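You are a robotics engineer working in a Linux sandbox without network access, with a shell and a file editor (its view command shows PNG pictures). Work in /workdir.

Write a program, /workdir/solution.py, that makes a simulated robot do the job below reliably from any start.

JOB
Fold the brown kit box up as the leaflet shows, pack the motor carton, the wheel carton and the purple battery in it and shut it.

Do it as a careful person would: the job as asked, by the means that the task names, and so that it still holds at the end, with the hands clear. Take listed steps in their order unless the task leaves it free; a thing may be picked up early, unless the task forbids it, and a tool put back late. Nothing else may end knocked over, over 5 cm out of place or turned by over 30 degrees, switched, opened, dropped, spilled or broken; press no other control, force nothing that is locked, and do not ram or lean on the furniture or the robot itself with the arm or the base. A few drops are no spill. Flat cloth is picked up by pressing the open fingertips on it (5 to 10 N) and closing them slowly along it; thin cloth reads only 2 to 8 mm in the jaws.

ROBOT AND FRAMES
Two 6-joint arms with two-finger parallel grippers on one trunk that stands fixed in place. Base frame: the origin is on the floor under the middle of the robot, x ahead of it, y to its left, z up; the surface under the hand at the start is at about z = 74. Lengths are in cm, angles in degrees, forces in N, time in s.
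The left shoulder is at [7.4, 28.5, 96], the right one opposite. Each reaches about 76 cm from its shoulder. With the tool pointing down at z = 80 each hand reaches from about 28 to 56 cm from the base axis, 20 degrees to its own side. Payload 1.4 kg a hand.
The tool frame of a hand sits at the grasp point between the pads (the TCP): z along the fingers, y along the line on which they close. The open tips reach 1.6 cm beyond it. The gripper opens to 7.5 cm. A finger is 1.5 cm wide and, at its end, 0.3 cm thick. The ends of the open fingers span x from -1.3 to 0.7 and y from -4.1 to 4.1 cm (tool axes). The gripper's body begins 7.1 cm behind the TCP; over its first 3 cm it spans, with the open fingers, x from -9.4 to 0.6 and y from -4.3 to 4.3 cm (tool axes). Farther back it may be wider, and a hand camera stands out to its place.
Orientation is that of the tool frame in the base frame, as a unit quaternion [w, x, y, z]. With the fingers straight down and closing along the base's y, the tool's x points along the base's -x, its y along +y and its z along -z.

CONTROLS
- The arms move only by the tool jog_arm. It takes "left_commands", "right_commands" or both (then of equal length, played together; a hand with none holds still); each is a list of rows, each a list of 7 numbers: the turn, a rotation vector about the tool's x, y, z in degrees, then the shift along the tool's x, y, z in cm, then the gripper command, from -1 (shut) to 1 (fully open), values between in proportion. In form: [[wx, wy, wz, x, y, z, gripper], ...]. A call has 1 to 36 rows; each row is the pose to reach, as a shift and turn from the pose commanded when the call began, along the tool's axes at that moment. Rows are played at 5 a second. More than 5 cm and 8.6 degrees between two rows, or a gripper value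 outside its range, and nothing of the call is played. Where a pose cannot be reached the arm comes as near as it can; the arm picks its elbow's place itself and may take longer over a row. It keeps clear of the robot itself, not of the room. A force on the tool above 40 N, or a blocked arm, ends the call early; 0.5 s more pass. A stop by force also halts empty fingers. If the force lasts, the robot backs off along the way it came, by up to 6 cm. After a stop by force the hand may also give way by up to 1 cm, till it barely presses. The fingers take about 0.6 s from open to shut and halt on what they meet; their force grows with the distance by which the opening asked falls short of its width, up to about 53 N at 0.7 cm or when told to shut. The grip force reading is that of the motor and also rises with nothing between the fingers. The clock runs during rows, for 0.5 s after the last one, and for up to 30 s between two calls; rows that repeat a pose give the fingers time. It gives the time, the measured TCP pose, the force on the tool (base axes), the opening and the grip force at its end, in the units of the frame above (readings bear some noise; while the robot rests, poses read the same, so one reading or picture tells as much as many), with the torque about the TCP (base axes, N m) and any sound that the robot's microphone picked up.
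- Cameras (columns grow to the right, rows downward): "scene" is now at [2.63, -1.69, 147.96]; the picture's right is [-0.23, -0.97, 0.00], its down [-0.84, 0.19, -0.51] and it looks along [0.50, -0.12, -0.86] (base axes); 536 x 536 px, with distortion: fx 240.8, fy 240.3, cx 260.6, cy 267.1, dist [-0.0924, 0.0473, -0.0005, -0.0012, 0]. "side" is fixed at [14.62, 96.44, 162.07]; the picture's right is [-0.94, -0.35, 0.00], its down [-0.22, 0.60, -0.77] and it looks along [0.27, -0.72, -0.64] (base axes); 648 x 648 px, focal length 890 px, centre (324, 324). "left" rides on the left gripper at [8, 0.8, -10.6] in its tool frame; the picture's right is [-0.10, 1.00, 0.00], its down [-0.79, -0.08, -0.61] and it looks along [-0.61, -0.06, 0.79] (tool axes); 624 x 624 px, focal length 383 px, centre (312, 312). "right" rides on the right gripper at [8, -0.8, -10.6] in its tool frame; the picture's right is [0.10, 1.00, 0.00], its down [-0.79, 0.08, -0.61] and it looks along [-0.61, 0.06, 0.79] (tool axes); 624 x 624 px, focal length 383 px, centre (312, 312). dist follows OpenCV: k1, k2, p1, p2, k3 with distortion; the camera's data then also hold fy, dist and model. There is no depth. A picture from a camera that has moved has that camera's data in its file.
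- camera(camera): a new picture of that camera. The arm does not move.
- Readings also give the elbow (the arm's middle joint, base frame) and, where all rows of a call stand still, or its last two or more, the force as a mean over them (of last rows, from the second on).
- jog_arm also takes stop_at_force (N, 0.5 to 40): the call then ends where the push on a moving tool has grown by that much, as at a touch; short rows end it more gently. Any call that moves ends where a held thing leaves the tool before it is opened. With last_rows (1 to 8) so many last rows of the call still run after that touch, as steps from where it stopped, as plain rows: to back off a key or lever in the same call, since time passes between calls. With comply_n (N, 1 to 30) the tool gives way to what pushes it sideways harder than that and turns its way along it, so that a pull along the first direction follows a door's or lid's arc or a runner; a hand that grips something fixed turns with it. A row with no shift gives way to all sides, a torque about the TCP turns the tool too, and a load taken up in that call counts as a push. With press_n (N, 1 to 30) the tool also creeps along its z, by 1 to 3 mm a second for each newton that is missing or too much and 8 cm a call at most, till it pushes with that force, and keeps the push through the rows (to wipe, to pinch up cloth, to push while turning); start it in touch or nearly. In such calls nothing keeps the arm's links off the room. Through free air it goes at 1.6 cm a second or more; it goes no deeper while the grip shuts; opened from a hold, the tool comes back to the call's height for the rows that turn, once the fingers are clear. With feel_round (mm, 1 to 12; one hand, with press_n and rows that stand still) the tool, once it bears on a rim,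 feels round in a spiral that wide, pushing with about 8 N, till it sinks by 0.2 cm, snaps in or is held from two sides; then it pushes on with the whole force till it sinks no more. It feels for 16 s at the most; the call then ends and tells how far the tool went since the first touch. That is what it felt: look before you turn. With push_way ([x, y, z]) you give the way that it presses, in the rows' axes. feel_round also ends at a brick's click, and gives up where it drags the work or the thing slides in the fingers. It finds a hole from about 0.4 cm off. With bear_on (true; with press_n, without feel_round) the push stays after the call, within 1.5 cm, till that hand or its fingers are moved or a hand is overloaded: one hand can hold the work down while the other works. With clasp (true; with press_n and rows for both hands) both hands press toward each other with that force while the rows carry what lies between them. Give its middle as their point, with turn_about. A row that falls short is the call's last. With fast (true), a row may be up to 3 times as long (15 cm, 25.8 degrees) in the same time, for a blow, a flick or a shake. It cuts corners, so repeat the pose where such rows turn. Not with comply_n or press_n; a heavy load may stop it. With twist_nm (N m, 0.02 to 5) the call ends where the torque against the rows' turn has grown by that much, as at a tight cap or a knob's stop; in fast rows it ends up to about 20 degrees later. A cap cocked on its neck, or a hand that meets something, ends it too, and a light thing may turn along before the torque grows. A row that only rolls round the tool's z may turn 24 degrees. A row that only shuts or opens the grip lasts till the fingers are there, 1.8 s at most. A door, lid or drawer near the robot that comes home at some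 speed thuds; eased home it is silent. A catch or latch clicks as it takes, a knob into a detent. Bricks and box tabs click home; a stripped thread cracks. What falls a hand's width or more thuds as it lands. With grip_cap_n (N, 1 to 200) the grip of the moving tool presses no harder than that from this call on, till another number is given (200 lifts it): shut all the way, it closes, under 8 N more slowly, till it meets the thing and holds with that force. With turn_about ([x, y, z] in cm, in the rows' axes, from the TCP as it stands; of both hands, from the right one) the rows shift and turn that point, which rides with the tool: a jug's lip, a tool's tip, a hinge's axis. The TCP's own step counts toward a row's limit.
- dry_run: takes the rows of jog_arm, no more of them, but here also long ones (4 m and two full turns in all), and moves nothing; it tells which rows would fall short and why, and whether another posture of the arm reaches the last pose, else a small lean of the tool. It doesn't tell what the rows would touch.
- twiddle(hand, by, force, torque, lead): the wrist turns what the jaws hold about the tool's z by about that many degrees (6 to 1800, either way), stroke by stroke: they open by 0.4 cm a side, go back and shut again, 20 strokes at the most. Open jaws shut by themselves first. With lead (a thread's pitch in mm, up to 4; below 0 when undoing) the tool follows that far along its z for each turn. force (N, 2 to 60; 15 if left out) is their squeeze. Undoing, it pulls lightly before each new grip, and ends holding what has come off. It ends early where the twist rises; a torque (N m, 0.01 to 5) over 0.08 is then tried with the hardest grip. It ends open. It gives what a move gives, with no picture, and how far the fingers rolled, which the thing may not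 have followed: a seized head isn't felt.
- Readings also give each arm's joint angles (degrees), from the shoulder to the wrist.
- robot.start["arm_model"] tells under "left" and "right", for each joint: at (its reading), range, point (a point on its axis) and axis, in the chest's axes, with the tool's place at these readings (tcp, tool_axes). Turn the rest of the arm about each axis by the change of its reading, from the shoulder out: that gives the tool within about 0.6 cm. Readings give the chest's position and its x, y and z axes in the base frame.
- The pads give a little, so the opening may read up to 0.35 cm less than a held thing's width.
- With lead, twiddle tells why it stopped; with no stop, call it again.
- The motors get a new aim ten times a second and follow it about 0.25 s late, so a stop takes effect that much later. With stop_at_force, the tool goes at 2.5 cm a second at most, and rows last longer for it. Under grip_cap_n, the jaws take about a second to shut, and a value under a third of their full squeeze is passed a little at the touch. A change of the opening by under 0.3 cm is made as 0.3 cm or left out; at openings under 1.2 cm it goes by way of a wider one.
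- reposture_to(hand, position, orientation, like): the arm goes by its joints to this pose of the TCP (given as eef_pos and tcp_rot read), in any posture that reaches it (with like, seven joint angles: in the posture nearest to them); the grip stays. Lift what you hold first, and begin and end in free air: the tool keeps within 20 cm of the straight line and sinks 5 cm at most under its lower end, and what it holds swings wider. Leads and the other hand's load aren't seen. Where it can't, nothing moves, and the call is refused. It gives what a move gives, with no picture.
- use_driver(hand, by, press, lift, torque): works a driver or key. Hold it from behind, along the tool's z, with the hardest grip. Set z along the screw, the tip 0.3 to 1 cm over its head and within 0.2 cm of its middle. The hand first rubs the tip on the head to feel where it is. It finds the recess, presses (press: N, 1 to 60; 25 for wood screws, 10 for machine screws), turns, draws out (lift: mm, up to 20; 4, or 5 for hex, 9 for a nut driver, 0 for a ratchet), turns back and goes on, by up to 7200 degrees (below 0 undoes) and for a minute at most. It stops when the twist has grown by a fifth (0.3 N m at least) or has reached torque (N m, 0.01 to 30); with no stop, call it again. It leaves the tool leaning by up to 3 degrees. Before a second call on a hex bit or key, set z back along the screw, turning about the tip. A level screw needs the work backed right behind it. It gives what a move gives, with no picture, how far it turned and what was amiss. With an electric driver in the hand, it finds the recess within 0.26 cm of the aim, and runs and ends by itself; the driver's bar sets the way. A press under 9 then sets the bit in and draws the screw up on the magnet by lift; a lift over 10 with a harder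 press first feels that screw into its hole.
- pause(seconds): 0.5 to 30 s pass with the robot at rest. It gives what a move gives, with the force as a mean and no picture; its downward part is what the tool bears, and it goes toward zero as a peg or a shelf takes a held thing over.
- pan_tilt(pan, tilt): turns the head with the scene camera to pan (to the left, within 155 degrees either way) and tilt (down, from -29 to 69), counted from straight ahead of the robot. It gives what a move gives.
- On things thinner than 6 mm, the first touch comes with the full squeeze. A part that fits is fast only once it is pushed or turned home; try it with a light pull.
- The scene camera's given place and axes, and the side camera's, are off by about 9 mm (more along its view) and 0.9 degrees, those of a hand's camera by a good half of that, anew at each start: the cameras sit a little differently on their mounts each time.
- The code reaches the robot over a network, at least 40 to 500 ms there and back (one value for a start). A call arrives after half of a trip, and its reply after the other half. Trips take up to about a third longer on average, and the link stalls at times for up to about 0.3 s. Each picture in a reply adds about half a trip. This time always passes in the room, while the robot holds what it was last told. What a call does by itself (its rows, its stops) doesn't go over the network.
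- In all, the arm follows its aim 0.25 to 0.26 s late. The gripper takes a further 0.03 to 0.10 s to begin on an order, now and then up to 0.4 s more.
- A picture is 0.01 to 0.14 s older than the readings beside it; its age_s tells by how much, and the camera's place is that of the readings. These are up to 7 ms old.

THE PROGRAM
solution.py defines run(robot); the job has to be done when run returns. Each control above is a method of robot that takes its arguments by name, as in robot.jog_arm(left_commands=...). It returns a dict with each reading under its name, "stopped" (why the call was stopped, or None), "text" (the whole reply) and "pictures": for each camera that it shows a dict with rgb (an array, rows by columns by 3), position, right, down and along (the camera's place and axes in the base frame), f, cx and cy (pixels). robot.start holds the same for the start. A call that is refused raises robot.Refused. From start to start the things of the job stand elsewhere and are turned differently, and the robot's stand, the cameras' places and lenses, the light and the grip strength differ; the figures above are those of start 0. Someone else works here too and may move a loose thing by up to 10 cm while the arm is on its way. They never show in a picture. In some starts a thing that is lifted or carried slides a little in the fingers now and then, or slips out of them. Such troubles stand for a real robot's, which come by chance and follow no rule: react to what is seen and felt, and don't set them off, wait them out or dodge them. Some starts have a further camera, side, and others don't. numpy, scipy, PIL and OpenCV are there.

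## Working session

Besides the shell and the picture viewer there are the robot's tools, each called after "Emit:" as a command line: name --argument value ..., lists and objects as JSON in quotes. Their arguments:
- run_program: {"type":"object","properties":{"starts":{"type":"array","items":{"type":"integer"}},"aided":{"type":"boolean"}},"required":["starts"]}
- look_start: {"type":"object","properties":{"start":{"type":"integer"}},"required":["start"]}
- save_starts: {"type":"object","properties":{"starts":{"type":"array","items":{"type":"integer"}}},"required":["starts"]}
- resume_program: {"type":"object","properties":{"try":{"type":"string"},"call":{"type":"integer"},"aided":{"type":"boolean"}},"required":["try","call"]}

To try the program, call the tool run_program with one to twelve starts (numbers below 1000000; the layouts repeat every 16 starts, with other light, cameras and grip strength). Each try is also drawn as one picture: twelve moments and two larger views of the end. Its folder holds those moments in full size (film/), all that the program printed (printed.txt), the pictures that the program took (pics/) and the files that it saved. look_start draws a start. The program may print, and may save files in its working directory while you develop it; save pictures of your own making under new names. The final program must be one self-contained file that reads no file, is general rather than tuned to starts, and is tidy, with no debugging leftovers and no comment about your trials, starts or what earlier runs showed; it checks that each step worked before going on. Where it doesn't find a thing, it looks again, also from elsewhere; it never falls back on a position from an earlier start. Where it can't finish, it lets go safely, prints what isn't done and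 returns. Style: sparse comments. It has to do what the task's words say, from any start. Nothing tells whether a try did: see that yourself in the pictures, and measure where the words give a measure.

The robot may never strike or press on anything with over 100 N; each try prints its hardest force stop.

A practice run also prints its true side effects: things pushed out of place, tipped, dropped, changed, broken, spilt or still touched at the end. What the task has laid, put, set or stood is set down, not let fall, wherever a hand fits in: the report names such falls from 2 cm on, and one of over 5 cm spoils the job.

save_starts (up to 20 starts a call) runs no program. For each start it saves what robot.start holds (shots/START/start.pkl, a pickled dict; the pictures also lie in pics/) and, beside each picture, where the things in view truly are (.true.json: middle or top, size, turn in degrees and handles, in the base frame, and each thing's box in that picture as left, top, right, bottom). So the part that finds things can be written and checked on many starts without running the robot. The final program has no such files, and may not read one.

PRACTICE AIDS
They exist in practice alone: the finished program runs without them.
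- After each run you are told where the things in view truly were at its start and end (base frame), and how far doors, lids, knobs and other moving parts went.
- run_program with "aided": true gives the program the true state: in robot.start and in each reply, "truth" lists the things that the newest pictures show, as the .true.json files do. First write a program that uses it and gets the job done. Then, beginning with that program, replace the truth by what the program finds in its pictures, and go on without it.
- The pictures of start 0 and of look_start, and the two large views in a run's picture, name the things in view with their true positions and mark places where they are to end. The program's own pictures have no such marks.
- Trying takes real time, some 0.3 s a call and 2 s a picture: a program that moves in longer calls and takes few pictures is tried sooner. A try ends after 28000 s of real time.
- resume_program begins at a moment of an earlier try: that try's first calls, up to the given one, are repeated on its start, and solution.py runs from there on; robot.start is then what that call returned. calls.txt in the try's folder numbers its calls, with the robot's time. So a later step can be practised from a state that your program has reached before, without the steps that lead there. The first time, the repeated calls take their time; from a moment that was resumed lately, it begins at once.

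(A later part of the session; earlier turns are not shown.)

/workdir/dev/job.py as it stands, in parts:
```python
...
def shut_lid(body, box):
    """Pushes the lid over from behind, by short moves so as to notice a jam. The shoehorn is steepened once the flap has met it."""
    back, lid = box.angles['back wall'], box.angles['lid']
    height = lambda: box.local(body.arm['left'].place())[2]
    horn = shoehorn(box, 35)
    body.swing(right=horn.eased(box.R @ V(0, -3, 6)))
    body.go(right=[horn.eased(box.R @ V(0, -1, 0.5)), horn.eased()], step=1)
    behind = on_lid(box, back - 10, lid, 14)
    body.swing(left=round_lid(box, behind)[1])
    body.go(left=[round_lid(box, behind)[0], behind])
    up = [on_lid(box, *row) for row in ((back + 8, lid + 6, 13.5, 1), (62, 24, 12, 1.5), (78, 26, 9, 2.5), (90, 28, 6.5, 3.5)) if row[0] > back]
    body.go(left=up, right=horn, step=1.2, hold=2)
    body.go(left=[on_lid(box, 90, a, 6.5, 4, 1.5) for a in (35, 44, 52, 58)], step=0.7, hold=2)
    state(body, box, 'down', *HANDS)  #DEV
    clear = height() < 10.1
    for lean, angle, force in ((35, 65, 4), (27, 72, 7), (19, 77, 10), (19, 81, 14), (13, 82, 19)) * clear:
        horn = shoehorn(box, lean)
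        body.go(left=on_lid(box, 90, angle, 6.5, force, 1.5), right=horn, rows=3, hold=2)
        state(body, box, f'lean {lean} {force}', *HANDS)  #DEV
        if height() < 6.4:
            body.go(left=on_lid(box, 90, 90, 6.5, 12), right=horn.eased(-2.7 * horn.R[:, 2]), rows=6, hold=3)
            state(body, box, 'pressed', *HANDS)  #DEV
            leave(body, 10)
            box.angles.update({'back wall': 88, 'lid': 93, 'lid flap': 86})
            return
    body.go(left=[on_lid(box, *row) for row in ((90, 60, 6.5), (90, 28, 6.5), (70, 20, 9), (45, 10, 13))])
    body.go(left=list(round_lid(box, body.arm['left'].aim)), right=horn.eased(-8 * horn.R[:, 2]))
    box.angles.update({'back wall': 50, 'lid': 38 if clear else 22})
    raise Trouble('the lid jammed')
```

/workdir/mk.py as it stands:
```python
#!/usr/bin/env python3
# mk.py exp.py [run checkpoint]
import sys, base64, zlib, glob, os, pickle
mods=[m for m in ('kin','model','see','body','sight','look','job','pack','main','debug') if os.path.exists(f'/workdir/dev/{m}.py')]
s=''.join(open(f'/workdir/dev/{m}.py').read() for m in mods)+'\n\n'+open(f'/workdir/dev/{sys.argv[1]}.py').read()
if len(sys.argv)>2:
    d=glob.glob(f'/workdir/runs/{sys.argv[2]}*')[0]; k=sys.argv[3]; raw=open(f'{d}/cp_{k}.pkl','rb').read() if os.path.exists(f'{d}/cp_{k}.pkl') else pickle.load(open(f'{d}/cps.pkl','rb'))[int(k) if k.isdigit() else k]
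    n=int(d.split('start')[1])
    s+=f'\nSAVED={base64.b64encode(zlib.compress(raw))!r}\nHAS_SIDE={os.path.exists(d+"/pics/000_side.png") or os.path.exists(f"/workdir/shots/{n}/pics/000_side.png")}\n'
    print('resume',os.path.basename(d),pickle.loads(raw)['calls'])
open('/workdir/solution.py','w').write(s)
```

```bash
cd /workdir && sed -i 's/    clear = height() < 10.1/    clear = bool(height() < 10.1)/' dev/job.py && cat mocks.sh o.sh tmp/sub.py && ./mk.py e54 && time ./mocks.sh 9 5 15 8; cat tmp/m.txt | head -40
```

```text
#!/bin/bash
one() { n=$1; { echo -n "== $n "; OMP_NUM_THREADS=1 OPENBLAS_NUM_THREADS=1 python3 dev/mock.py $n 2>&1 | cut -c1-150; grep -o 'wing place.*\]\|over 1..' tmp/mock$n/out.txt | uniq | tr '\n' ';'; echo; } | sed 's/arms.sent.plate.table.joint.endlag.items//' > tmp/m_$n.txt; }
export -f one; L=${@:-0 1 2 3 4 5 6 7 8 9 10 11 12 13 14 15}
cp solution.py tmp/sol_mock.py; export SOL=/workdir/tmp/sol_mock.py
echo $L | tr ' ' '\n' | xargs -P 2 -I{} bash -c 'one {}'
for n in $L; do cat tmp/m_$n.txt; done > tmp/m.txt; grep -v '  near' tmp/m.txt | cut -c1-230
#!/bin/bash
# o.sh run [from-call] [to-call]: compact log
for d in runs/$1*; do echo "=== $d"; grep -v '^left [0-9]\|^right [0-9]\|^scene' $d/out.txt | awk -v a=${2:-0} -v b=${3:-99999} '/^## /{n=$2} n>=a&&n<=b||/^FAILED/' | sed 's/ 0\.[12] y/ y/; s/ t0 |/ |/; s/: box/:/; s/-0\.0/0/g; s/\b0\.0/0/g; s/, approached as far as the arm can//; s/; the commanded pose.*//' | cut -c1-${W:-190}; tail -3 $d/printed.txt | cut -c1-200; done
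def sub(f,a,b,count=1):
    f='/workdir/dev/'+f+'.py' if '/' not in f else f
    s=open(f).read(); assert a in s,(f,a); assert s.count(a)==count,(f,a,s.count(a)); open(f,'w').write(s.replace(a,b))
def cut(f,a,b,new):
    f='/workdir/dev/'+f+'.py' if '/' not in f else f
    s=open(f).read(); i=s.index(a); j=s.index(b,i+1) if b else len(s); open(f,'w').write(s[:i]+new+s[j:])
== 9 ["FAILED could not shut lid ['exp:1917', 'proceed:1726']\n"] 993
over 150;over 154;wing place left [ 37.   6.   9.   7. 100.   0.];wing place right [ 38.   6.   9.   7. 110. 108.];
== 5 ["FAILED could not shut lid ['exp:1917', 'proceed:1726']\n"] 1002
over 150;over 154;wing place left [43.  6.  9.  7. 99.  0.];wing place right [ 43.   6.   9.   7. 110. 100.];
== 15 ["FAILED could not shut lid ['exp:1917', 'proceed:1726']\n"] 1035
over 150;over 154;wing place left [ 39.   6.   9.   7. 100.   0.];wing place right [ 39.   6.   9.   7. 110. 104.];
== 8 ["FAILED could not shut lid ['exp:1917', 'proceed:1726']\n"] 1028
over 150;over 154;wing place left [35.  6.  0.  7. 98.  0.];wing place right [ 35.   6.  18.   0. 108.  87.];
== 9 ["FAILED could not shut lid ['exp:1917', 'proceed:1726']\n"] 993
  near drag/drag:1084:  [12.2 12.4  0.3 12.6 10.9 -1.9 10.3]
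  near drag/drag:1085:  [21.1 21.3 -0.1  4.3 40.1 -7.6 11.3]
  near drag/drag:1088:  [21.2 21.1  0.9  5.6 44.1 -1.5 11.3]
  near start far side/start_far_side:1125:  [  6.2   6.3   0.5   4.    6.  -12.7  19.6]
  near start far side/start_far_side:1133:  [  5.8   0.3   1.2   4.   10.8 -12.7  25.3]
  near start far side/start_far_side:1136:  [ 6.   5.   0.7  4.6  4.4 -1.6 25.3]
  near bend side right/bend_side:1207:right  [10.9 10.6  0.9  2.5 10.7 -7.8 17.2]
  near bend side right/bend_side:1211:right  [10.9 10.6  0.9  2.5 10.7 -0.7 17.2]
  near start near side/start_near_side:1239:  [13.  13.6  0.2  5.8 34.2 -9.7 13.5]
  near start near side/start_near_side:1241:  [  4.    9.9  -0.1   5.8  34.2 -15.2  13.5]
  near start near side/start_near_side:1243:  [  4.    9.9  -0.1   5.8  35.2 -15.2  13.5]
  near start near side/start_near_side:1244:  [10.3 11.   0.   5.8 35.2 -1.1 13.5]
  near raise side left/raise_side:1156:left  [ 7.8  8.2  0.8  2.7 19.7 -6.  12.4]
  near bend side left/bend_side:1207:left  [22.3 23.1  4.8  0.2 11.7 -3.6  4. ]
  near bend side left/bend_side:1211:left  [22.3 23.2  4.8  0.2 11.7 -1.4  4. ]
  near start front/start_front:1285:  [ 13.7  13.8  13.8   3.1  26.8 -12.1  -0.1]
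  near start front/start_front:1287:  [  3.8   7.9  13.2   3.1  24.4 -17.   -0.1]
  near start front/start_front:1289:  [  3.8   7.9  13.2   3.1  24.4 -17.   -0.1]
  near start front/start_front:1290:  [ 8.8  9.2 13.5  3.1 35.9 -0.7 -0.1]
  near shut lid/shut_lid:1581:  [  8.5   8.2  -0.3   8.4  32.4 -19.5   5.8]
  near shut lid/shut_lid:1589:  [ 8.6  9.1  0.1  9.5 27.2 -1.   7.6]
over 150;over 154;wing place left [ 37.   6.   9.   7. 100.   0.];wing place right [ 38.   6.   9.   7. 110. 108.];
== 5 ["FAILED could not shut lid ['exp:1917', 'proceed:1726']\n"] 1002
  near drag/drag:1085:  [25.9 25.5  0.8  5.6  8.9 -5.5 10.9]
  near bend side left/bend_side:1207:left  [21.1 21.7  9.9  0.2  5.5 -3.6 12.2]
  near bend side left/bend_side:1211:left  [21.1 21.8 10.3  0.2  5.5 -2.5 12.2]
  near shut lid/shut_lid:1581:  [  8.5   8.5   2.6   8.4  42.3 -21.9  11.1]
over 150;over 154;wing place left [43.  6.  9.  7. 99.  0.];wing place right [ 43.   6.   9.   7. 110. 100.];
== 15 ["FAILED could not shut lid ['exp:1917', 'proceed:1726']\n"] 1035
  near drag/drag:1084:  [13.3 13.5  0.6 12.6  6.1 -1.9 19.3]
  near drag/drag:1085:  [19.4 19.6 -0.3  5.  19.9 -7.7 16.4]
  near drag/drag:1088:  [19.4 19.2  0.4  5.6 46.2 -1.7 27.4]
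  near bend side left/bend_side:1207:left  [21.7 22.3  7.6  0.2 17.3 -3.5 25. ]
  near bend side left/bend_side:1211:left  [21.7 22.5  7.8  0.2 17.3 -2.5 25. ]
  near shut lid/shut_lid:1581:  [  8.5   8.2   1.6   8.4  37.3 -19.8  23. ]
over 150;over 154;wing place left [ 39.   6.   9.   7. 100.   0.];wing place right [ 39.   6.   9.   7. 110. 104.];
== 8 ["FAILED could not shut lid ['exp:1917', 'proceed:1726']\n"] 1028
  near drag/drag:1084:  [12.1 12.   0.5 12.6 11.9 -1.9 13.7]
  near drag/drag:1085:  [20.7 20.7 -1.   5.2 35.8 -6.  16.6]
real	0m58.626s
user	1m54.132s
sys	0m0.473s
```

```bash
cd /workdir && grep -A12 'shut lid' tmp/mock5/out.txt | head -14 | cut -c1-250
```

```text
## 291 shut lid
[297 799s] down: box 11.0 2.0 0.1 y26 t0 |  | l 0.2,3.4,8.9 e 0.2,0.1,0.1 F 0,-4,-4 g 0.2/0 | r 1.0,-9.0,4.2 e -0.0,-0.1,-0.0 F 0,1,-0 g 2.1/0
[298 801s] lean 35 4: box 11.0 2.0 0.1 y26 t0 |  | l 0.2,3.0,8.3 e 0.2,0.1,0.1 F 0,-4,-4 g 0.2/0 | r 1.0,-9.0,4.2 e -0.0,-0.1,-0.0 F 0,1,-0 g 2.1/0
[299 803s] lean 27 7: box 11.0 2.0 0.1 y26 t0 |  | l 0.3,2.6,7.7 e 0.3,-0.0,0.2 F -0,-4,-7 g 0.2/0 | r 1.0,-9.0,4.2 e -0.0,-0.1,-0.0 F -0,1,0 g 1.9/0
[300 804s] lean 19 10: box 11.0 2.0 0.1 y26 t0 |  | l 0.4,2.3,7.3 e 0.4,-0.1,0.4 F -0,-4,-11 g 0.2/0 | r 1.0,-9.0,4.2 e -0.0,-0.1,-0.0 F -0,1,0 g 1.7/0
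[301 806s] lean 19 14: box 11.0 2.0 0.1 y26 t0 |  | l 0.6,2.1,7.1 e 0.6,-0.2,0.6 F -0,-4,-15 g 0.2/0 | r 1.0,-9.0,4.2 e -0.0,-0.1,-0.0 F -0,1,0 g 1.7/0
[302 808s] lean 13 19: box 11.0 2.0 0.1 y26 t0 |  | l 0.8,1.9,7.2 e 0.8,-0.3,0.8 F 0,-5,-21 g 0.2/0 | r 1.0,-9.0,4.2 e -0.0,-0.1,-0.0 F -0,1,0 g 1.5/0
shut lid: the lid jammed
## 308 shut lid
[314 844s] down: box 11.0 2.0 0.1 y26 t0 |  | l 0.2,3.4,8.9 e 0.2,0.1,0.1 F 0,-4,-4 g 0.2/0 | r 1.0,-9.0,4.2 e -0.0,-0.1,-0.0 F 0,1,-0 g 2.1/0
[315 846s] lean 35 4: box 11.0 2.0 0.1 y26 t0 |  | l 0.2,3.0,8.3 e 0.2,0.1,0.1 F 0,-4,-4 g 0.2/0 | r 1.0,-9.0,4.2 e -0.0,-0.1,-0.0 F 0,1,-0 g 2.1/0
[316 847s] lean 27 7: box 11.0 2.0 0.1 y26 t0 |  | l 0.3,2.6,7.7 e 0.3,-0.0,0.2 F -0,-4,-7 g 0.2/0 | r 1.0,-9.0,4.2 e -0.0,-0.1,-0.0 F -0,1,0 g 1.9/0
[317 849s] lean 19 10: box 11.0 2.0 0.1 y26 t0 |  | l 0.4,2.3,7.3 e 0.4,-0.1,0.4 F -0,-4,-11 g 0.2/0 | r 1.0,-9.0,4.2 e -0.0,-0.1,-0.0 F -0,1,0 g 1.7/0
[318 851s] lean 19 14: box 11.0 2.0 0.1 y26 t0 |  | l 0.6,2.1,7.1 e 0.6,-0.2,0.6 F -0,-4,-15 g 0.2/0 | r 1.0,-9.0,4.2 e -0.0,-0.1,-0.0 F -0,1,0 g 1.7/0
```

Emit:
run_program --starts '[9,5,15,8]' --aided true

```text
start 9: the program ran to its end; ended at 884 s after 424 calls; force stops 0; side effects: none; picture: runs/123_start9/film.png
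truly, at the start (base frame, cm): brown kit box middle [32.0, 17.7, 74.1], turned 15.0 degrees; motor carton middle [36.7, -10.0, 75.9], turned 21.0 degrees; brown kit box inside top [31.9, 17.9, 74.3], turned 15.0 degrees; wheel carton middle [39.2, -17.1, 75.6], turned 21.0 degrees; purple battery middle [41.8, -24.1, 75.2], turned 16.0 degrees; blue parts tray middle [39.2, -17.1, 74.6], turned 19.0 degrees; brown kit box front wall middle [34.8, 7.0, 74.1], turned to -0.0 degrees (shut 90.0, open 0.0); brown kit box wall top middle [35.5, 4.4, 74.1], turned to -0.0 degrees (shut 90.0, open 0.0); brown kit box left side middle [20.8, 14.7, 74.1], turned to 0.0 degrees (shut 90.0, open 0.0); brown kit box left front ear middle [23.7, 3.9, 74.1], turned to -0.0 degrees (shut 90.0, open 0.0); brown kit box inner wall middle [36.2, 1.8, 74.1], turned to 0.0 degrees (shut 90.0, open 0.0); brown kit box right side middle [43.1, 20.7, 74.1], turned to 0.0 degrees (shut 90.0, open 0.0); brown kit box right front ear middle [46.0, 9.8, 74.1], turned to -0.0 degrees (shut 90.0, open 0.0); brown kit box back wall middle [29.1, 28.4, 74.1], turned to -0.0 degrees (shut 90.0, open 0.0); brown kit box left back ear middle [18.0, 25.4, 74.1], turned to 0.0 degrees (shut 90.0, open 0.0); brown kit box right back ear middle [40.3, 31.3, 74.1], turned to 0.0 degrees (shut 90.0, open 0.0)
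truly, at the end (base frame, cm): brown kit box middle [38.5, 10.2, 74.1], turned -1.0 degrees; motor carton middle [36.4, -10.7, 75.9], turned 23.0 degrees; brown kit box inside top [38.5, 10.4, 74.3], turned -1.0 degrees; wheel carton middle [39.0, -17.7, 75.6], turned 23.0 degrees; purple battery middle [41.6, -24.7, 75.2], turned 17.0 degrees; brown kit box wall top middle [38.4, 1.9, 79.0], turned to 85.2 degrees (shut 90.0, open 0.0); brown kit box left back ear middle [29.1, 21.3, 76.6], turned to -9.4 degrees (shut 90.0, open 0.0); brown kit box left front ear middle [32.2, 1.9, 76.5], turned to 89.6 degrees (shut 90.0, open 0.0); brown kit box left lid wing middle [28.2, 32.2, 74.8], turned to 1.0 degrees (shut 90.0, open 0.0); brown kit box front wall middle [38.4, 1.5, 76.6], turned to 89.4 degrees (shut 90.0, open 0.0); brown kit box inner wall middle [38.4, 2.2, 76.6], turned to 93.9 degrees (shut 90.0, open 0.0); brown kit box lid middle [38.7, 31.8, 74.8], turned to -2.3 degrees (shut 90.0, open 0.0); brown kit box back wall middle [38.6, 21.3, 74.3], turned to 4.2 degrees (shut 90.0, open 0.0); brown kit box left side middle [29.4, 10.3, 76.6], turned to 91.6 degrees (shut 90.0, open 0.0); brown kit box right front ear middle [44.6, 1.8, 76.5], turned to 89.6 degrees (shut 90.0, open 0.0); brown kit box lid flap middle [38.8, 41.9, 75.1], turned to 0.2 degrees (shut 90.0, open 0.0)
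truly, parts that move: brown kit box front wall turns from 90 (shut) to 0 (open) degrees: -0 at the start, -0.1 to 90.6 on the way, 89.4 at the end; brown kit box wall top turns from 90 (shut) to 0 (open) degrees: -0 at the start, -0 to 97.9 on the way, 85.2 at the end; brown kit box left side turns from 90 (shut) to 0 (open) degrees: 0 at the start, 0 to 149.2 on the way, 91.6 at the end; brown kit box left front ear turns from 90 (shut) to 0 (open) degrees: -0 at the start, -32.8 to 159.9 on the way, 89.6 at the end; brown kit box inner wall turns from 90 (shut) to 0 (open) degrees: 0 at the start, 0 to 109.7 on the way, 93.9 at the end; brown kit box right side turns from 90 (shut) to 0 (open) degrees: 0 at the start, 0 to 149.2 on the way, 90.9 at the end; brown kit box right front ear turns from 90 (shut) to 0 (open) degrees: -0 at the start, -32.8 to 172 on the way, 89.6 at the end; brown kit box back wall turns from 90 (shut) to 0 (open) degrees: -0 at the start, -0 to 22.2 on the way, 4.2 at the end

start 5: the program ran to its end; ended at 533 s after 266 calls; force stops 0; side effects: none; picture: runs/123_start5/film.png
truly, at the start (base frame, cm): brown kit box middle [51.5, 9.0, 74.1], turned 26.0 degrees; motor carton middle [52.6, -17.8, 75.9], turned 80.0 degrees; brown kit box inside top [51.4, 9.2, 74.3], turned 26.0 degrees; wheel carton middle [59.9, -19.4, 75.6], turned 80.0 degrees; purple battery middle [67.3, -21.0, 75.2], turned 75.0 degrees; brown kit box left back ear middle [36.3, 13.9, 74.1], turned to 0.0 degrees (shut 90.0, open 0.0); brown kit box left side middle [41.0, 4.0, 74.1], turned to 0.0 degrees (shut 90.0, open 0.0); brown kit box left lid wing middle [32.4, 24.2, 74.1], turned to 0.0 degrees (shut 90.0, open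 0.0); brown kit box left front ear middle [45.9, -6.1, 74.1], turned to -0.0 degrees (shut 90.0, open 0.0); brown kit box back wall middle [46.7, 19.0, 74.1], turned to -0.0 degrees (shut 90.0, open 0.0); brown kit box lid middle [42.1, 28.5, 74.1], turned to 0.0 degrees (shut 90.0, open 0.0); blue parts tray middle [59.9, -19.4, 74.6], turned 78.0 degrees; brown kit box inner wall middle [58.6, -5.9, 74.1], turned to 0.0 degrees (shut 90.0, open 0.0); brown kit box wall top middle [57.5, -3.5, 74.1], turned to -0.0 degrees (shut 90.0, open 0.0); brown kit box front wall middle [56.3, -1.0, 74.1], turned to -0.0 degrees (shut 90.0, open 0.0); brown kit box lid flap middle [37.7, 37.6, 74.1], turned to 0.0 degrees (shut 90.0, open 0.0)
truly, at the end (base frame, cm): brown kit box middle [40.4, 13.5, 74.2], turned 4.0 degrees; motor carton middle [52.6, -17.8, 75.9], turned 80.0 degrees; brown kit box inside top [40.4, 13.7, 74.3], turned 4.0 degrees; wheel carton middle [59.9, -19.4, 75.6], turned 80.0 degrees; purple battery middle [67.3, -21.0, 75.2], turned 75.0 degrees; brown kit box left front ear middle [29.6, 1.5, 74.2], turned to 1.1 degrees (shut 90.0, open 0.0); brown kit box inner wall middle [41.5, -2.9, 74.3], turned to 0.3 degrees (shut 90.0, open 0.0); brown kit box wall top middle [41.3, -0.3, 74.2], turned to 0.8 degrees (shut 90.0, open 0.0); brown kit box left lid wing middle [28.3, 34.7, 74.2], turned to 0.1 degrees (shut 90.0, open 0.0); brown kit box front wall middle [41.1, 2.5, 74.2], turned to 0.5 degrees (shut 90.0, open 0.0); brown kit box lid middle [38.9, 35.1, 74.1], turned to 0.0 degrees (shut 90.0, open 0.0); brown kit box left back ear middle [28.1, 23.7, 74.2], turned to -0.0 degrees (shut 90.0, open 0.0); brown kit box back wall middle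 [39.6, 24.6, 74.2], turned to -0.0 degrees (shut 90.0, open 0.0); brown kit box right front ear middle [51.1, 3.1, 76.5], turned to -14.3 degrees (shut 90.0, open 0.0); brown kit box lid flap middle [38.2, 45.2, 74.2], turned to 0.3 degrees (shut 90.0, open 0.0); brown kit box right back ear middle [48.8, 25.1, 76.5], turned to 2.4 degrees (shut 90.0, open 0.0)
truly, parts that move: brown kit box left back ear turns from 90 (shut) to 0 (open) degrees: 0 at the start, 0 to 0 on the way, -0 at the end; brown kit box left side turns from 90 (shut) to 0 (open) degrees: 0 at the start, -4.4 to 0.6 on the way, 0.4 at the end; brown kit box left lid wing turns from 90 (shut) to 0 (open) degrees: 0 at the start, 0 to 0.1 on the way, 0.1 at the end; brown kit box left front ear turns from 90 (shut) to 0 (open) degrees: -0 at the start, -0 to 2.1 on the way, 1.1 at the end; brown kit box back wall turns from 90 (shut) to 0 (open) degrees: -0 at the start, -3 to 0.2 on the way, -0 at the end; brown kit box lid turns from 90 (shut) to 0 (open) degrees: 0 at the start, -1.1 to 0.5 on the way, 0 at the end; brown kit box inner wall turns from 90 (shut) to 0 (open) degrees: 0 at the start, 0 to 0.3 on the way, 0.3 at the end; brown kit box wall top turns from 90 (shut) to 0 (open) degrees: -0 at the start, -0 to 1.1 on the way, 0.8 at the end

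start 15: the program ran to its end; ended at 1212 s after 500 calls; force stops 0; side effects: none; picture: runs/123_start15/film.png
truly, at the start (base frame, cm): brown kit box middle [44.2, 9.1, 74.1], turned 148.0 degrees; motor carton middle [54.3, -29.5, 75.9], turned -44.0 degrees; brown kit box inside top [44.1, 8.9, 74.3], turned 148.0 degrees; wheel carton middle [48.9, -34.6, 75.6], turned -44.0 degrees; purple battery middle [43.5, -39.8, 75.2], turned -49.0 degrees; brown kit box right back ear middle [28.6, 5.8, 74.1], turned to 0.0 degrees (shut 90.0, open 0.0); brown kit box right side middle [34.4, 15.2, 74.1], turned to 0.0 degrees (shut 90.0, open 0.0); brown kit box right lid wing middle [23.6, -3.9, 74.1], turned to 0.0 degrees (shut 90.0, open 0.0); brown kit box back wall middle [38.3, -0.3, 74.1], turned to -0.0 degrees (shut 90.0, open 0.0); brown kit box lid flap middle [27.4, -17.8, 74.1], turned to 0.0 degrees (shut 90.0, open 0.0); brown kit box lid middle [32.7, -9.3, 74.1], turned to -0.0 degrees (shut 90.0, open 0.0); brown kit box left lid wing middle [41.5, -15.1, 74.1], turned to 0.0 degrees (shut 90.0, open 0.0); brown kit box right front ear middle [40.4, 24.7, 74.1], turned to -0.0 degrees (shut 90.0, open 0.0); blue parts tray middle [48.9, -34.6, 74.6], turned -46.0 degrees; brown kit box left back ear middle [48.2, -6.4, 74.1], turned to 0.0 degrees (shut 90.0, open 0.0); brown kit box front wall middle [50.1, 18.5, 74.1], turned to -0.0 degrees (shut 90.0, open 0.0)
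truly, at the end (base frame, cm): brown kit box middle [41.4, 9.2, 74.1], turned -2.0 degrees; motor carton middle [44.7, 9.4, 75.8], turned 87.0 degrees; brown kit box inside top [41.4, 9.4, 74.3], turned -2.0 degrees; wheel carton middle [38.0, 12.2, 75.5], turned 88.0 degrees; purple battery middle [37.8, 6.1, 75.1], turned 87.0 degrees; brown kit box wall top middle [41.0, 0.8, 79.0], turned to 83.4 degrees (shut 90.0, open 0.0); brown kit box left front ear middle [34.8, 1.1, 76.6], turned to 89.6 degrees (shut 90.0, open 0.0); brown kit box front wall middle [41.0, 0.5, 76.6], turned to 89.4 degrees (shut 90.0, open 0.0); brown kit box inner wall middle [41.0, 1.2, 76.7], turned to 95.7 degrees (shut 90.0, open 0.0); brown kit box lid flap middle [41.0, 1.7, 76.4], turned to 85.5 degrees (shut 90.0, open 0.0); brown kit box left back ear middle [35.3, 17.8, 76.6], turned to 90.2 degrees (shut 90.0, open 0.0); brown kit box back wall middle [41.7, 17.9, 76.6], turned to 87.8 degrees (shut 90.0, open 0.0); brown kit box lid middle [41.4, 9.9, 78.6], turned to 94.3 degrees (shut 90.0, open 0.0); brown kit box right front ear middle [47.2, 0.6, 76.6], turned to 89.6 degrees (shut 90.0, open 0.0); brown kit box left side middle [32.2, 9.6, 76.6], turned to 89.7 degrees (shut 90.0, open 0.0); brown kit box left lid wing middle [32.8, 10.0, 76.8], turned to 94.0 degrees (shut 90.0, open 0.0)
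truly, parts that move: brown kit box right back ear turns from 90 (shut) to 0 (open) degrees: 0 at the start, -38.7 to 172 on the way, 89.5 at the end; brown kit box right side turns from 90 (shut) to 0 (open) degrees: 0 at the start, -1.4 to 150.1 on the way, 89.7 at the end; brown kit box right lid wing turns from 90 (shut) to 0 (open) degrees: 0 at the start, 0 to 170.5 on the way, 94 at the end; brown kit box back wall turns from 90 (shut) to 0 (open) degrees: -0 at the start, -1.4 to 90.6 on the way, 87.8 at the end; brown kit box lid flap turns from 90 (shut) to 0 (open) degrees: 0 at the start, -8.8 to 123.7 on the way, 85.5 at the end; brown kit box lid turns from 90 (shut) to 0 (open) degrees: -0 at the start, -3.1 to 94.3 on the way, 94.3 at the end; brown kit box left lid wing turns from 90 (shut) to 0 (open) degrees: 0 at the start, 0 to 170 on the way, 94 at the end; brown kit box right front ear turns from 90 (shut) to 0 (open) degrees: -0 at the start, -36.6 to 172 on the way, 89.6 at the end

start 8: the program ran to its end; ended at 551 s after 302 calls; force stops 0; side effects: none; picture: runs/123_start8/film.png
truly, at the start (base frame, cm): brown kit box middle [34.3, 9.9, 74.1], turned 4.0 degrees; motor carton middle [51.2, -14.2, 75.9], turned -49.0 degrees; brown kit box inside top [34.3, 10.0, 74.3], turned 4.0 degrees; wheel carton middle [45.4, -18.9, 75.6], turned -49.0 degrees; purple battery middle [39.5, -23.6, 75.2], turned -54.0 degrees; brown kit box front wall middle [35.0, -1.2, 74.1], turned to -0.0 degrees (shut 90.0, open 0.0); brown kit box left side middle [22.7, 9.1, 74.1], turned to 0.0 degrees (shut 90.0, open 0.0); brown kit box back wall middle [33.6, 20.9, 74.1], turned to -0.0 degrees (shut 90.0, open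 0.0); brown kit box wall top middle [35.2, -3.9, 74.1], turned to -0.0 degrees (shut 90.0, open 0.0); brown kit box right side middle [45.8, 10.6, 74.1], turned to 0.0 degrees (shut 90.0, open 0.0); brown kit box left front ear middle [23.5, -2.1, 74.1], turned to -0.0 degrees (shut 90.0, open 0.0); brown kit box inner wall middle [35.3, -6.6, 74.1], turned to 0.0 degrees (shut 90.0, open 0.0); brown kit box left back ear middle [22.0, 20.1, 74.1], turned to 0.0 degrees (shut 90.0, open 0.0); brown kit box right front ear middle [46.5, -0.6, 74.1], turned to -0.0 degrees (shut 90.0, open 0.0); brown kit box right back ear middle [45.1, 21.6, 74.1], turned to 0.0 degrees (shut 90.0, open 0.0); blue parts tray middle [45.4, -18.9, 74.6], turned -51.0 degrees
truly, at the end (base frame, cm): brown kit box middle [38.8, 13.5, 74.2], turned -1.0 degrees; motor carton middle [51.2, -14.2, 75.9], turned -49.0 degrees; brown kit box inside top [38.8, 13.7, 74.3], turned -1.0 degrees; wheel carton middle [45.4, -18.9, 75.6], turned -49.0 degrees; purple battery middle [39.5, -23.6, 75.2], turned -54.0 degrees; brown kit box left front ear middle [32.5, 5.2, 76.6], turned to 89.7 degrees (shut 90.0, open 0.0); brown kit box left back ear middle [29.0, 24.5, 76.6], turned to -15.8 degrees (shut 90.0, open 0.0); brown kit box left lid wing middle [28.5, 35.6, 74.3], turned to 3.4 degrees (shut 90.0, open 0.0); brown kit box wall top middle [38.6, -0.3, 74.2], turned to 0.7 degrees (shut 90.0, open 0.0); brown kit box inner wall middle [38.6, -3.0, 74.2], turned to -0.0 degrees (shut 90.0, open 0.0); brown kit box front wall middle [38.7, 2.4, 74.2], turned to 0.3 degrees (shut 90.0, open 0.0); brown kit box lid middle [39.1, 35.1, 74.1], turned to 0.2 degrees (shut 90.0, open 0.0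); brown kit box left side middle [29.6, 13.6, 76.6], turned to 89.3 degrees (shut 90.0, open 0.0); brown kit box back wall middle [38.9, 24.6, 74.2], turned to -0.3 degrees (shut 90.0, open 0.0); brown kit box lid flap middle [39.2, 45.2, 74.2], turned to 0.2 degrees (shut 90.0, open 0.0); brown kit box right front ear middle [48.7, 2.2, 76.5], turned to -15.3 degrees (shut 90.0, open 0.0)
truly, parts that move: brown kit box front wall turns from 90 (shut) to 0 (open) degrees: -0 at the start, -0 to 2.6 on the way, 0.3 at the end; brown kit box left side turns from 90 (shut) to 0 (open) degrees: 0 at the start, 0 to 148.9 on the way, 89.3 at the end; brown kit box back wall turns from 90 (shut) to 0 (open) degrees: -0 at the start, -1.7 to 3.7 on the way, -0.3 at the end; brown kit box wall top turns from 90 (shut) to 0 (open) degrees: -0 at the start, -0 to 1.1 on the way, 0.7 at the end; brown kit box right side turns from 90 (shut) to 0 (open) degrees: 0 at the start, 0 to 148.9 on the way, 88 at the end; brown kit box left front ear turns from 90 (shut) to 0 (open) degrees: -0 at the start, -31.1 to 169.3 on the way, 89.7 at the end; brown kit box inner wall turns from 90 (shut) to 0 (open) degrees: 0 at the start, 0 to 0 on the way, -0 at the end; brown kit box left back ear turns from 90 (shut) to 0 (open) degrees: 0 at the start, -31.7 to 0.3 on the way, -15.8 at the end
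```

```bash
cd /workdir; ./o.sh 123_start5 | cut -c1-220 | head -70
```

```text
=== runs/123_start5
[5 16s] dragged: 3.5 0.8 y8 |  | l -4.2,24.9,0.5 e 0.1,0.1,0.2 F 0,-0,-9 g 0/42 | r -4.3,-5.0,1.9 e 2.0,0.1,1.6 F -1,3,-13 g 0/42
[10 34s] dragged: 2.4 1.0 y6 |  | l -4.4,23.8,0.5 e -0.5,-0.3,0.2 F 1,0,-9 g 0/43 | r -1.7,-5.3,2.0 e 2.9,0.6,1.7 F -2,2,-12 g 0/44
edge 28.0 end -51.0 foot [200.  200.  200.  200.   70.5  71.5  72.5  74. ] [array([ 3.9, -0.1, -0.2, -2.8,  2.6, -0.3]), array([-2.8,  1.3, -0.4,  5.7,  1.9,  0.4])]
gauge [ 0.11 -1.68 -3.2 ]
## 40 start far side
[42 136s] landed: 0 0 y0 |  | l 14.1,11.2,0.1 e -0.2,-0.1,0.1 F 0,0,-2 g 5.0/0
[43 141s] ear: 0 0 y0 | RBE 14 | l 13.0,10.3,3.3 e -0.2,0.1,-0.7 F 0,-0,0 g 5.0/0
[44 143s] again: 0 0 y0 | RBE 13 | l 13.9,11.2,0.1 e -0.4,0,0.1 F 1,-0,-3 g 5.0/0
[45 149s] start: 0 0 y0 | RS 22 RBE 36 | l 12.3,10.1,4.4 e -0.5,-0.3,0.1 F 1,1,0 g 5.0/0
[55 160s] look: 0.1 0.1 y0 | RS 22 RBE 36
     seen [ 0.  -0.2 -0.1] 221/1.1 241/1.6 215/0.9 249/1.5 166/1.3
## 55 raise side right
[58 173s] sweep: -0.1 0.2 y0 | RS 85 RBE 36 | l 10.0,2.6,4.1 e 1.2,0.1,0.4 F -1,-0,0 g 2.4/1
[68 184s] look: -0.3 0.2 y0 | RS 48 RBE 36
     seen [ 0.1 -0.   0.2] 238/1.2 237/1.5 207/1.0 239/1.6 164/1.3
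## 68 bend side right
[74 197s] pinched: -0.8 0.4 y1 | RS 86 RBE 36 | l 8.6,2.6,1.7 e -0.7,0.1,-0.7 F 1,-0,-1 g 0.2/56
[75 202s] over 150: -1.5 0.4 y1 | RS 145 RFE -14 RBE -14 | l 6.7,2.7,1.0 e -0.5,0.2,-0.3 F 3,-0,-5 g 0.3/56
[76 232s] held: -1.5 0.4 y1 | RS 148 RFE -30 RBE -32 | l 6.6,2.8,0.9 e -0.5,0.3,-0.4 F 3,-0,-5 g 0.2/56
[86 246s] look: 0 -0.2 y1 | RS 88 RFE -14 RBE -4
     seen [0.1 0.  0. ] 230/1.2 243/1.6 203/0.9 252/1.5 163/1.4
## 86 tow [41.5 12.   0. ]
[91 257s] pinched: -0.2 -0.1 y-0 | RS 88 RFE -14 RBE -4 | l 9.2,2.3,2.5 e -0.1,-0.2,0.1 F 0,0,-2 g 0.2/57
[101 268s] look: -0.8 -0.4 y1 | RS 87 RFE -14 RBE -4
     seen [ 0.2 -0.1 -0.1] 226/1.1 249/1.5 217/1.1 250/1.5 170/1.4
## 101 start near side
[106 278s] pinched: -0.2 0 y0 | RS 90 RFE -14 | l 9.2,7.9,2.4 e 0,0,0 F -0,0,-2 g 0.2/56
[109 288s] tilted: -7.6 -0.5 9.7 y1 t60 | RS 54 | l -3.8,8.0,19.5 e 0,0.1,0.1 F 0,-0,-1 g 0.2/56 | r -15.6,-8.2,-5.0 e -4.7,-5.2,-5.3 F 1,-1,2 g 0/34
[112 296s] down: -0.4 -0.1 y0 | RS 90 | l 9.0,8.0,2.4 e -0.2,0.1,-0.1 F 0,-0,0 g 0.2/56 | r -13.2,-5.9,5.1 e -0.2,0,-0.2 F -0,-0,2 g 0/34
[121 305s] look: -0.4 -0.1 y0 | RS 89 RFE -14
     seen [ 0.1 -0.1 -0. ] 229/1.1 241/1.6 212/1.1 250/1.5 161/1.4
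## 121 tow [41.5 12.   0. ]
[126 316s] pinched: -0.1 0.1 y0 | RS 88 RFE -14 | l 9.2,2.4,2.5 e 0,-0.1,0 F -0,0,-2 g 0.2/56
[136 327s] look: -0.8 -0.3 y1 | RS 87 RFE -14
     seen [ 0.1 -0.  -0.2] 226/1.1 249/1.5 215/1.1 252/1.5 171/1.3
## 136 start near side
[141 337s] pinched: -0.2 0.1 y0 | RS 90 RFE -14 | l 9.1,7.8,2.4 e 0,-0.1,0 F -0,0,-1 g 0.2/56
[144 347s] tilted: -7.6 -0.3 9.7 y0 t59 | RS 54 RFE -14 | l -3.8,8.1,19.5 e 0,0.2,0 F 0,-0,-0 g 0.2/56 | r -15.7,-8.3,-5.1 e -4.8,-5.3,-5.4 F 1,-1,2 g 0/43
[147 355s] down: -0.2 0 y0 | RS 90 | l 9.1,7.8,2.4 e 0,-0.1,-0.1 F 0,0,1 g 0.2/56 | r -13.2,-6.0,5.2 e -0.3,0,-0.1 F 0,-0,1 g 0/43
[156 365s] look: -0.2 0 y0 | RS 89 RFE -14
     seen [ 0.1 -0.2 -0.2] 226/1.1 242/1.5 213/1.0 251/1.3 164/1.4
## 156 tow [41.5 12.   0. ]
[161 375s] pinched: -0.3 0 y0 | RS 88 RFE -14 | l 9.1,2.3,2.5 e -0.1,-0.2,0 F 0,0,-2 g 0.2/56
[171 386s] look: -0.8 -0.3 y1 | RS 87 RFE -14
     seen [ 0.1 -0.1 -0.1] 225/1.1 250/1.5 215/1.1 250/1.5 169/1.4
## 171 start near side
[176 396s] pinched: -0.1 0.1 y0 | RS 90 RFE -14 | l 9.2,7.7,2.5 e 0,-0.2,0.1 F 0,0,-2 g 0.2/47
[179 406s] tilted: -7.6 -0.3 9.6 y1 t60 | RS 54 RBE 3 | l -3.9,8.0,19.5 e -0.1,0.1,0 F 0,-0,-1 g 0.2/48 | r -15.6,-8.2,-5.0 e -4.7,-5.2,-5.3 F 1,-1,1 g 0/43
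[182 414s] down: -0.2 -0.1 y0 | RS 90 | l 9.1,7.8,2.5 e 0,-0.1,0 F 0,0,0 g 0.2/48 | r -13.2,-6.0,5.2 e -0.3,0,-0.1 F -0,-0,2 g 0/43
[191 423s] look: -0.2 -0.1 y0 | RS 89 RFE -14
     seen [ 0.1 -0.1 -0.1] 228/1.1 243/1.5 212/0.9 251/1.4 161/1.3
## 191 tow [41.5 12.   0. ]
[196 434s] pinched: -0.4 0 y1 | RS 87 RFE -14 | l 8.9,2.4,2.3 e -0.3,-0.1,-0.2 F 0,0,-2 g 0.2/56
[206 445s] look: -0.9 -0.4 y1 | RS 87 RFE -14
     seen [ 0.1 -0.1 -0.3] 225/1.1 247/1.5 216/1.0 250/1.5 168/1.4
## 206 tow [41.5 12.   0. ]
[211 456s] pinched: -0.3 0.1 y0 | RS 88 RFE -14 | l 9.1,2.3,2.5 e -0.1,-0.2,0.1 F 0,0,-2 g 0.2/56
[221 467s] look: -0.9 -0.3 y1 | RS 87 RFE -14
     seen [ 0.1 -0.  -0.3] 228/1.1 244/1.5 216/1.1 251/1.5 166/1.4
## 221 tow [41.5 12.   0. ]
[226 478s] pinched: -0.2 0 y0 | RS 88 RFE -14 | l 9.2,2.3,2.6 e 0,-0.2,0.1 F 0,0,-3 g 0.2/54
[236 489s] look: -0.9 -0.2 y1 | RS 87 RFE -14
     seen [ 0.1 -0.1 -0.3] 227/1.1 248/1.5 216/1.1 251/1.5 167/1.4
## 236 tow [41.5 12.   0. ]
[241 500s] pinched: -0.4 0 y0 | RS 88 RFE -14 | l 9.0,2.2,2.6 e -0.2,-0.3,0.2 F 0,0,-2 g 0.2/56
[251 510s] look: -1.1 -0.3 y1 | RS 86 RFE -14
     seen [ 0.2 -0.1 -0.2] 227/1.0 245/1.5 216/1.1 252/1.4 165/1.4
## 251 tow [41.5 12.   0. ]
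[256 521s] pinched: -0.3 0.1 y0 | RS 88 RFE -14 | l 9.1,2.4,2.4 e -0.1,-0.1,-0.1 F -0,0,-2 g 0.2/47
```

```bash
cd /workdir && ./o.sh 123_start8 | grep -v 'seen\|landed\|again\|taken' | cut -c1-200 | head -90
```

```text
=== runs/123_start8
edge 18.0 end -48.0 foot [200.  200.  200.   51.   50.5  50.   49.5  49.5] [array([-0.4,  0.5,  0.5,  3.5, -0.8, -2.4]), array([ 1.2,  0.1,  0.4,  2.6,  2.7, -0.2])]
gauge [-1.9   01  04]
## 30 drag [32.5 12.   0. ]
[32 87s] dragged: 0.3 0 y1 |  | l -3.7,24.8,0.4 e 0,0.5,0.1 F 0,-1,-8 g 0/44 | r -3.7,-5.5,0.4 e 0.3,0.1,0.1 F -0,1,-9 g 0/41
[41 98s] look: 0.3 0 y1 | 
## 41 start far side
[44 110s] ear: -0.4 0 y0 | RBE 16 | l 12.7,10.3,3.6 e -0.5,0.1,-0.4 F 0,-0,-1 g 5.0/0
[46 118s] start: -0.3 0 y0 | RS 42 RBE 30 | l 12.2,10.4,4.7 e -0.6,0,0.4 F 1,-0,-3 g 5.0/0
[56 128s] look: -0.3 0 y0 | RS 42 RBE 30
## 56 bend side right
[62 140s] pinched: -1.8 0 y0 | RS 84 RBE 30 | l 7.6,2.6,3.1 e -1.7,0.1,0.6 F 2,0,-5 g 0.2/58
[63 145s] over 150: 2.7 -0.8 y5 | RS 144 RFE -14 RBE -14 | l 9.0,2.5,2.1 e 0.1,-0.5,0.8 F 3,1,-7 g 0.3/58
[64 176s] held: 2.8 -0.8 y5 | RS 149 RFE -31 RBE -33 | l 8.9,2.6,1.9 e 0,-0.5,0.6 F 3,1,-7 g 0.2/58
[74 189s] look: 1.6 -0.5 y1 | RS 89 RFE -16 RBE -4
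## 74 start near side
[79 198s] pinched: -0.2 -0.1 y-0 | RS 90 RFE -16 | l 8.9,7.9,2.3 e -0.2,0,-0.1 F -0,0,-1 g 0.2/58
   !! 82 right hand out of reach: row 2 (row 2: the arm would meet the robot's body; short by 0.4 cm and 1.0 degrees)
start near side: a move fell short
   !! 83 right hand out of reach: row 3 (row 3: the arm would meet the robot's body; short by 1.9 cm and 0 degrees)
[93 214s] look: -0.6 -0.3 y-0 | RS 89 RFE -16
## 93 start near side
[98 224s] pinched: -0.2 0 y-0 | RS 90 RFE -16 | l 8.9,7.9,2.4 e -0.2,0,-0.1 F -0,0,-1 g 0.2/58
   !! 101 right hand out of reach: row 2 (row 2: the arm would meet the robot's body; short by 1.1 cm and 2.0 degrees)
start near side: a move fell short
   !! 102 right hand out of reach: row 3 (row 3: the arm would meet the robot's body; short by 1.7 cm and 0 degrees)
[112 239s] look: -0.6 -0.1 y-0 | RS 89 RFE -16
## 112 tow [36. 12.  0.]
[117 249s] pinched: -0.3 0 y-0 | RS 88 RFE -16 | l 8.9,2.3,2.2 e -0.3,-0.2,-0.3 F 0,0,-1 g 0.2/58
[127 259s] look: -0.5 -0.2 y0 | RS 87 RFE -16
## 127 start near side
[132 269s] pinched: -0.2 -0.1 y-0 | RS 90 RFE -16 | l 9.0,7.8,2.4 e -0.1,-0.1,-0.1 F -0,0,-1 g 0.2/58
[135 279s] tilted: -5.5 -0.3 9.6 y-3 t64 | BW 4 LID 12 LS 51 RS 53 | l -2.3,7.5,20.4 e 1.5,-0.4,0.9 F -1,0,-1 g 0.2/58 | r -11.3,-2.9,1.2 e -0.4,0.1,0.9 F 2,1,-20 g 0/44
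[138 286s] down: -0.1 -0.5 0.3 y-0 t1 | LS 24 RS 90 | l 9.2,7.6,2.7 e 0,-0.3,0.2 F 0,0,-1 g 0.2/58 | r -12.8,-6.1,5.1 e 0.1,-0.1,-0.2 F -0,-0,1 g 0/44
[147 295s] look: -0.1 -0.5 y-0 | LS 24 LLW 4 RS 89 RFE -16
## 147 raise side left
[150 307s] sweep: -0.4 0 y-0 | LS 105 RS 86 RFE -16 | r -8.6,-2.4,3.8 e 0.2,0.1,0.2 F -0,-0,0 g 2.4/1
[160 317s] look: -0.4 0 y-0 | LS 67 LLW 4 RS 87 RFE -16
## 160 bend side left
[166 328s] pinched: -0.3 0.2 y-1 | LS 88 LLW 4 RS 86 RFE -15 | r -9.4,-2.6,2.4 e -0.1,-0.1,-0.1 F -0,-1,0 g 0.2/51
[167 333s] over 154: 1.1 1.0 y-4 t1 | LS 145 LFE -15 LBE -15 LLW 4 RS 86 RFE -15 | r -6.3,-1.2,1.5 e 0.9,0.8,0.3 F 1,-2,-1 g 0.3/56
[168 364s] held: 0.9 0.8 0.4 y-4 t1 | LS 149 LFE -31 LBE -32 LLW 4 RS 86 RFE -15 | r -6.3,-1.4,1.4 e 0.9,0.6,0.3 F -0,-1,-2 g 0.2/52
[178 377s] look: 0.3 0.1 y-1 | LS 88 LFE -16 LBE -16 LLW 4 RS 86 RFE -15
## 178 tow [36.  14.5  0. ]
[183 387s] pinched: -0.2 0 y0 | LS 88 LFE -16 LBE -16 RS 88 RFE -15 | l 9.0,2.4,2.4 e -0.2,-0.1,0 F 0,0,-2 g 0.2/58
[193 397s] look: 0.2 -0.8 y-1 | LS 88 LFE -16 LBE -16 LLW 4 RS 89 RFE -15
## 193 tow [36.  14.5  0. ]
[198 407s] pinched: -0.3 -0.1 y0 | LS 88 LFE -16 LBE -16 RS 87 RFE -15 | l 8.9,2.2,2.3 e -0.3,-0.3,-0.1 F 0,0,-2 g 0.2/59
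[208 417s] look: 0.1 -0.8 y-1 | LS 88 LFE -16 LBE -16 LLW 4 RS 89 RFE -15
## 208 tow [36.  14.5  0. ]
[213 427s] pinched: -0.3 -0.2 y-0 | LS 88 LFE -15 LBE -16 RS 88 RFE -15 | l 8.9,2.3,2.4 e -0.3,-0.2,0 F 0,0,-2 g 0.2/56
[223 437s] look: 0 -0.8 y-1 | LS 88 LFE -15 LBE -16 LLW 4 RS 89 RFE -15
## 223 tow [36.  14.5  0. ]
[228 448s] pinched: -0.4 -0.2 y-0 | LS 88 LFE -15 LBE -16 RS 87 RFE -15 | l 8.9,2.3,2.3 e -0.4,-0.2,-0.1 F 0,0,-2 g 0.2/58
[238 458s] look: -0.1 -0.8 y-1 | LS 88 LFE -15 LBE -16 LLW 4 RS 88 RFE -15
## 238 tow [36.  14.5  0. ]
[243 468s] pinched: -0.3 -0.2 y0 | LS 88 LFE -15 LBE -16 RS 88 RFE -15 | l 8.9,2.4,2.3 e -0.3,-0.1,-0.1 F 0,0,-2 g 0.2/58
[253 478s] look: -0.1 -0.9 y-1 | LS 88 LFE -15 LBE -16 LLW 4 RS 88 RFE -15
## 253 tow [36.  14.5  0. ]
[258 488s] pinched: -0.2 -0.3 y0 | LS 88 LFE -15 LBE -16 RS 87 RFE -15 | l 9.0,2.3,2.5 e -0.2,-0.2,0 F 1,0,-3 g 0.2/58
[268 498s] look: 0 -0.9 y-1 | LS 88 LFE -15 LBE -16 LLW 4 RS 88 RFE -15
## 268 tow [36.  14.5  0. ]
[273 508s] pinched: -0.5 -0.2 y0 | LS 88 LFE -15 LBE -16 RS 87 RFE -15 | l 8.9,2.4,2.4 e -0.4,-0.1,-0.1 F 0,0,-2 g 0.2/58
[283 518s] look: -0.2 -0.8 y-1 | LS 88 LFE -15 LBE -16 LLW 4 RS 88 RFE -15
## 283 fold front ear left
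[288 528s] pinched: -0.4 0 y-0 | LS 82 LFE -15 LBE -16 LLW 4 RS 88 | l -9.9,5.7,2.2 e -0.5,0.2,-0.2 F 1,-1,-7 g 0.2/55
[291 537s] ear: 0 0.5 y2 | LS 82 LFE 169 LBE -16 LLW 3 RS 88 RFE -15 | r -8.2,-4.7,1.9 e -0.5,-0.3,-0.3 F -1,2,-5 g 0/44
[302 550s] look: 0.7 -0.3 y-0 | LS 89 LFE 90 LBE -16 LLW 3 RS 88 RFE -15
FAILED could not tow ['exp:1917', 'proceed:1726']
[302 550s] at failure: -0.4 0 y-1 | LS 89 LFE 90 LBE -16 LLW 3 RS 88 RFE -15 | l -8.6,19.4,20.1 e -0.3,0.2,0.1 F 0,-1,2 g 7.5/0 | r -8.2,-14.7,20.1 e -0.1,0,0.1 F 0,-0,-1 g 7.5/0
```

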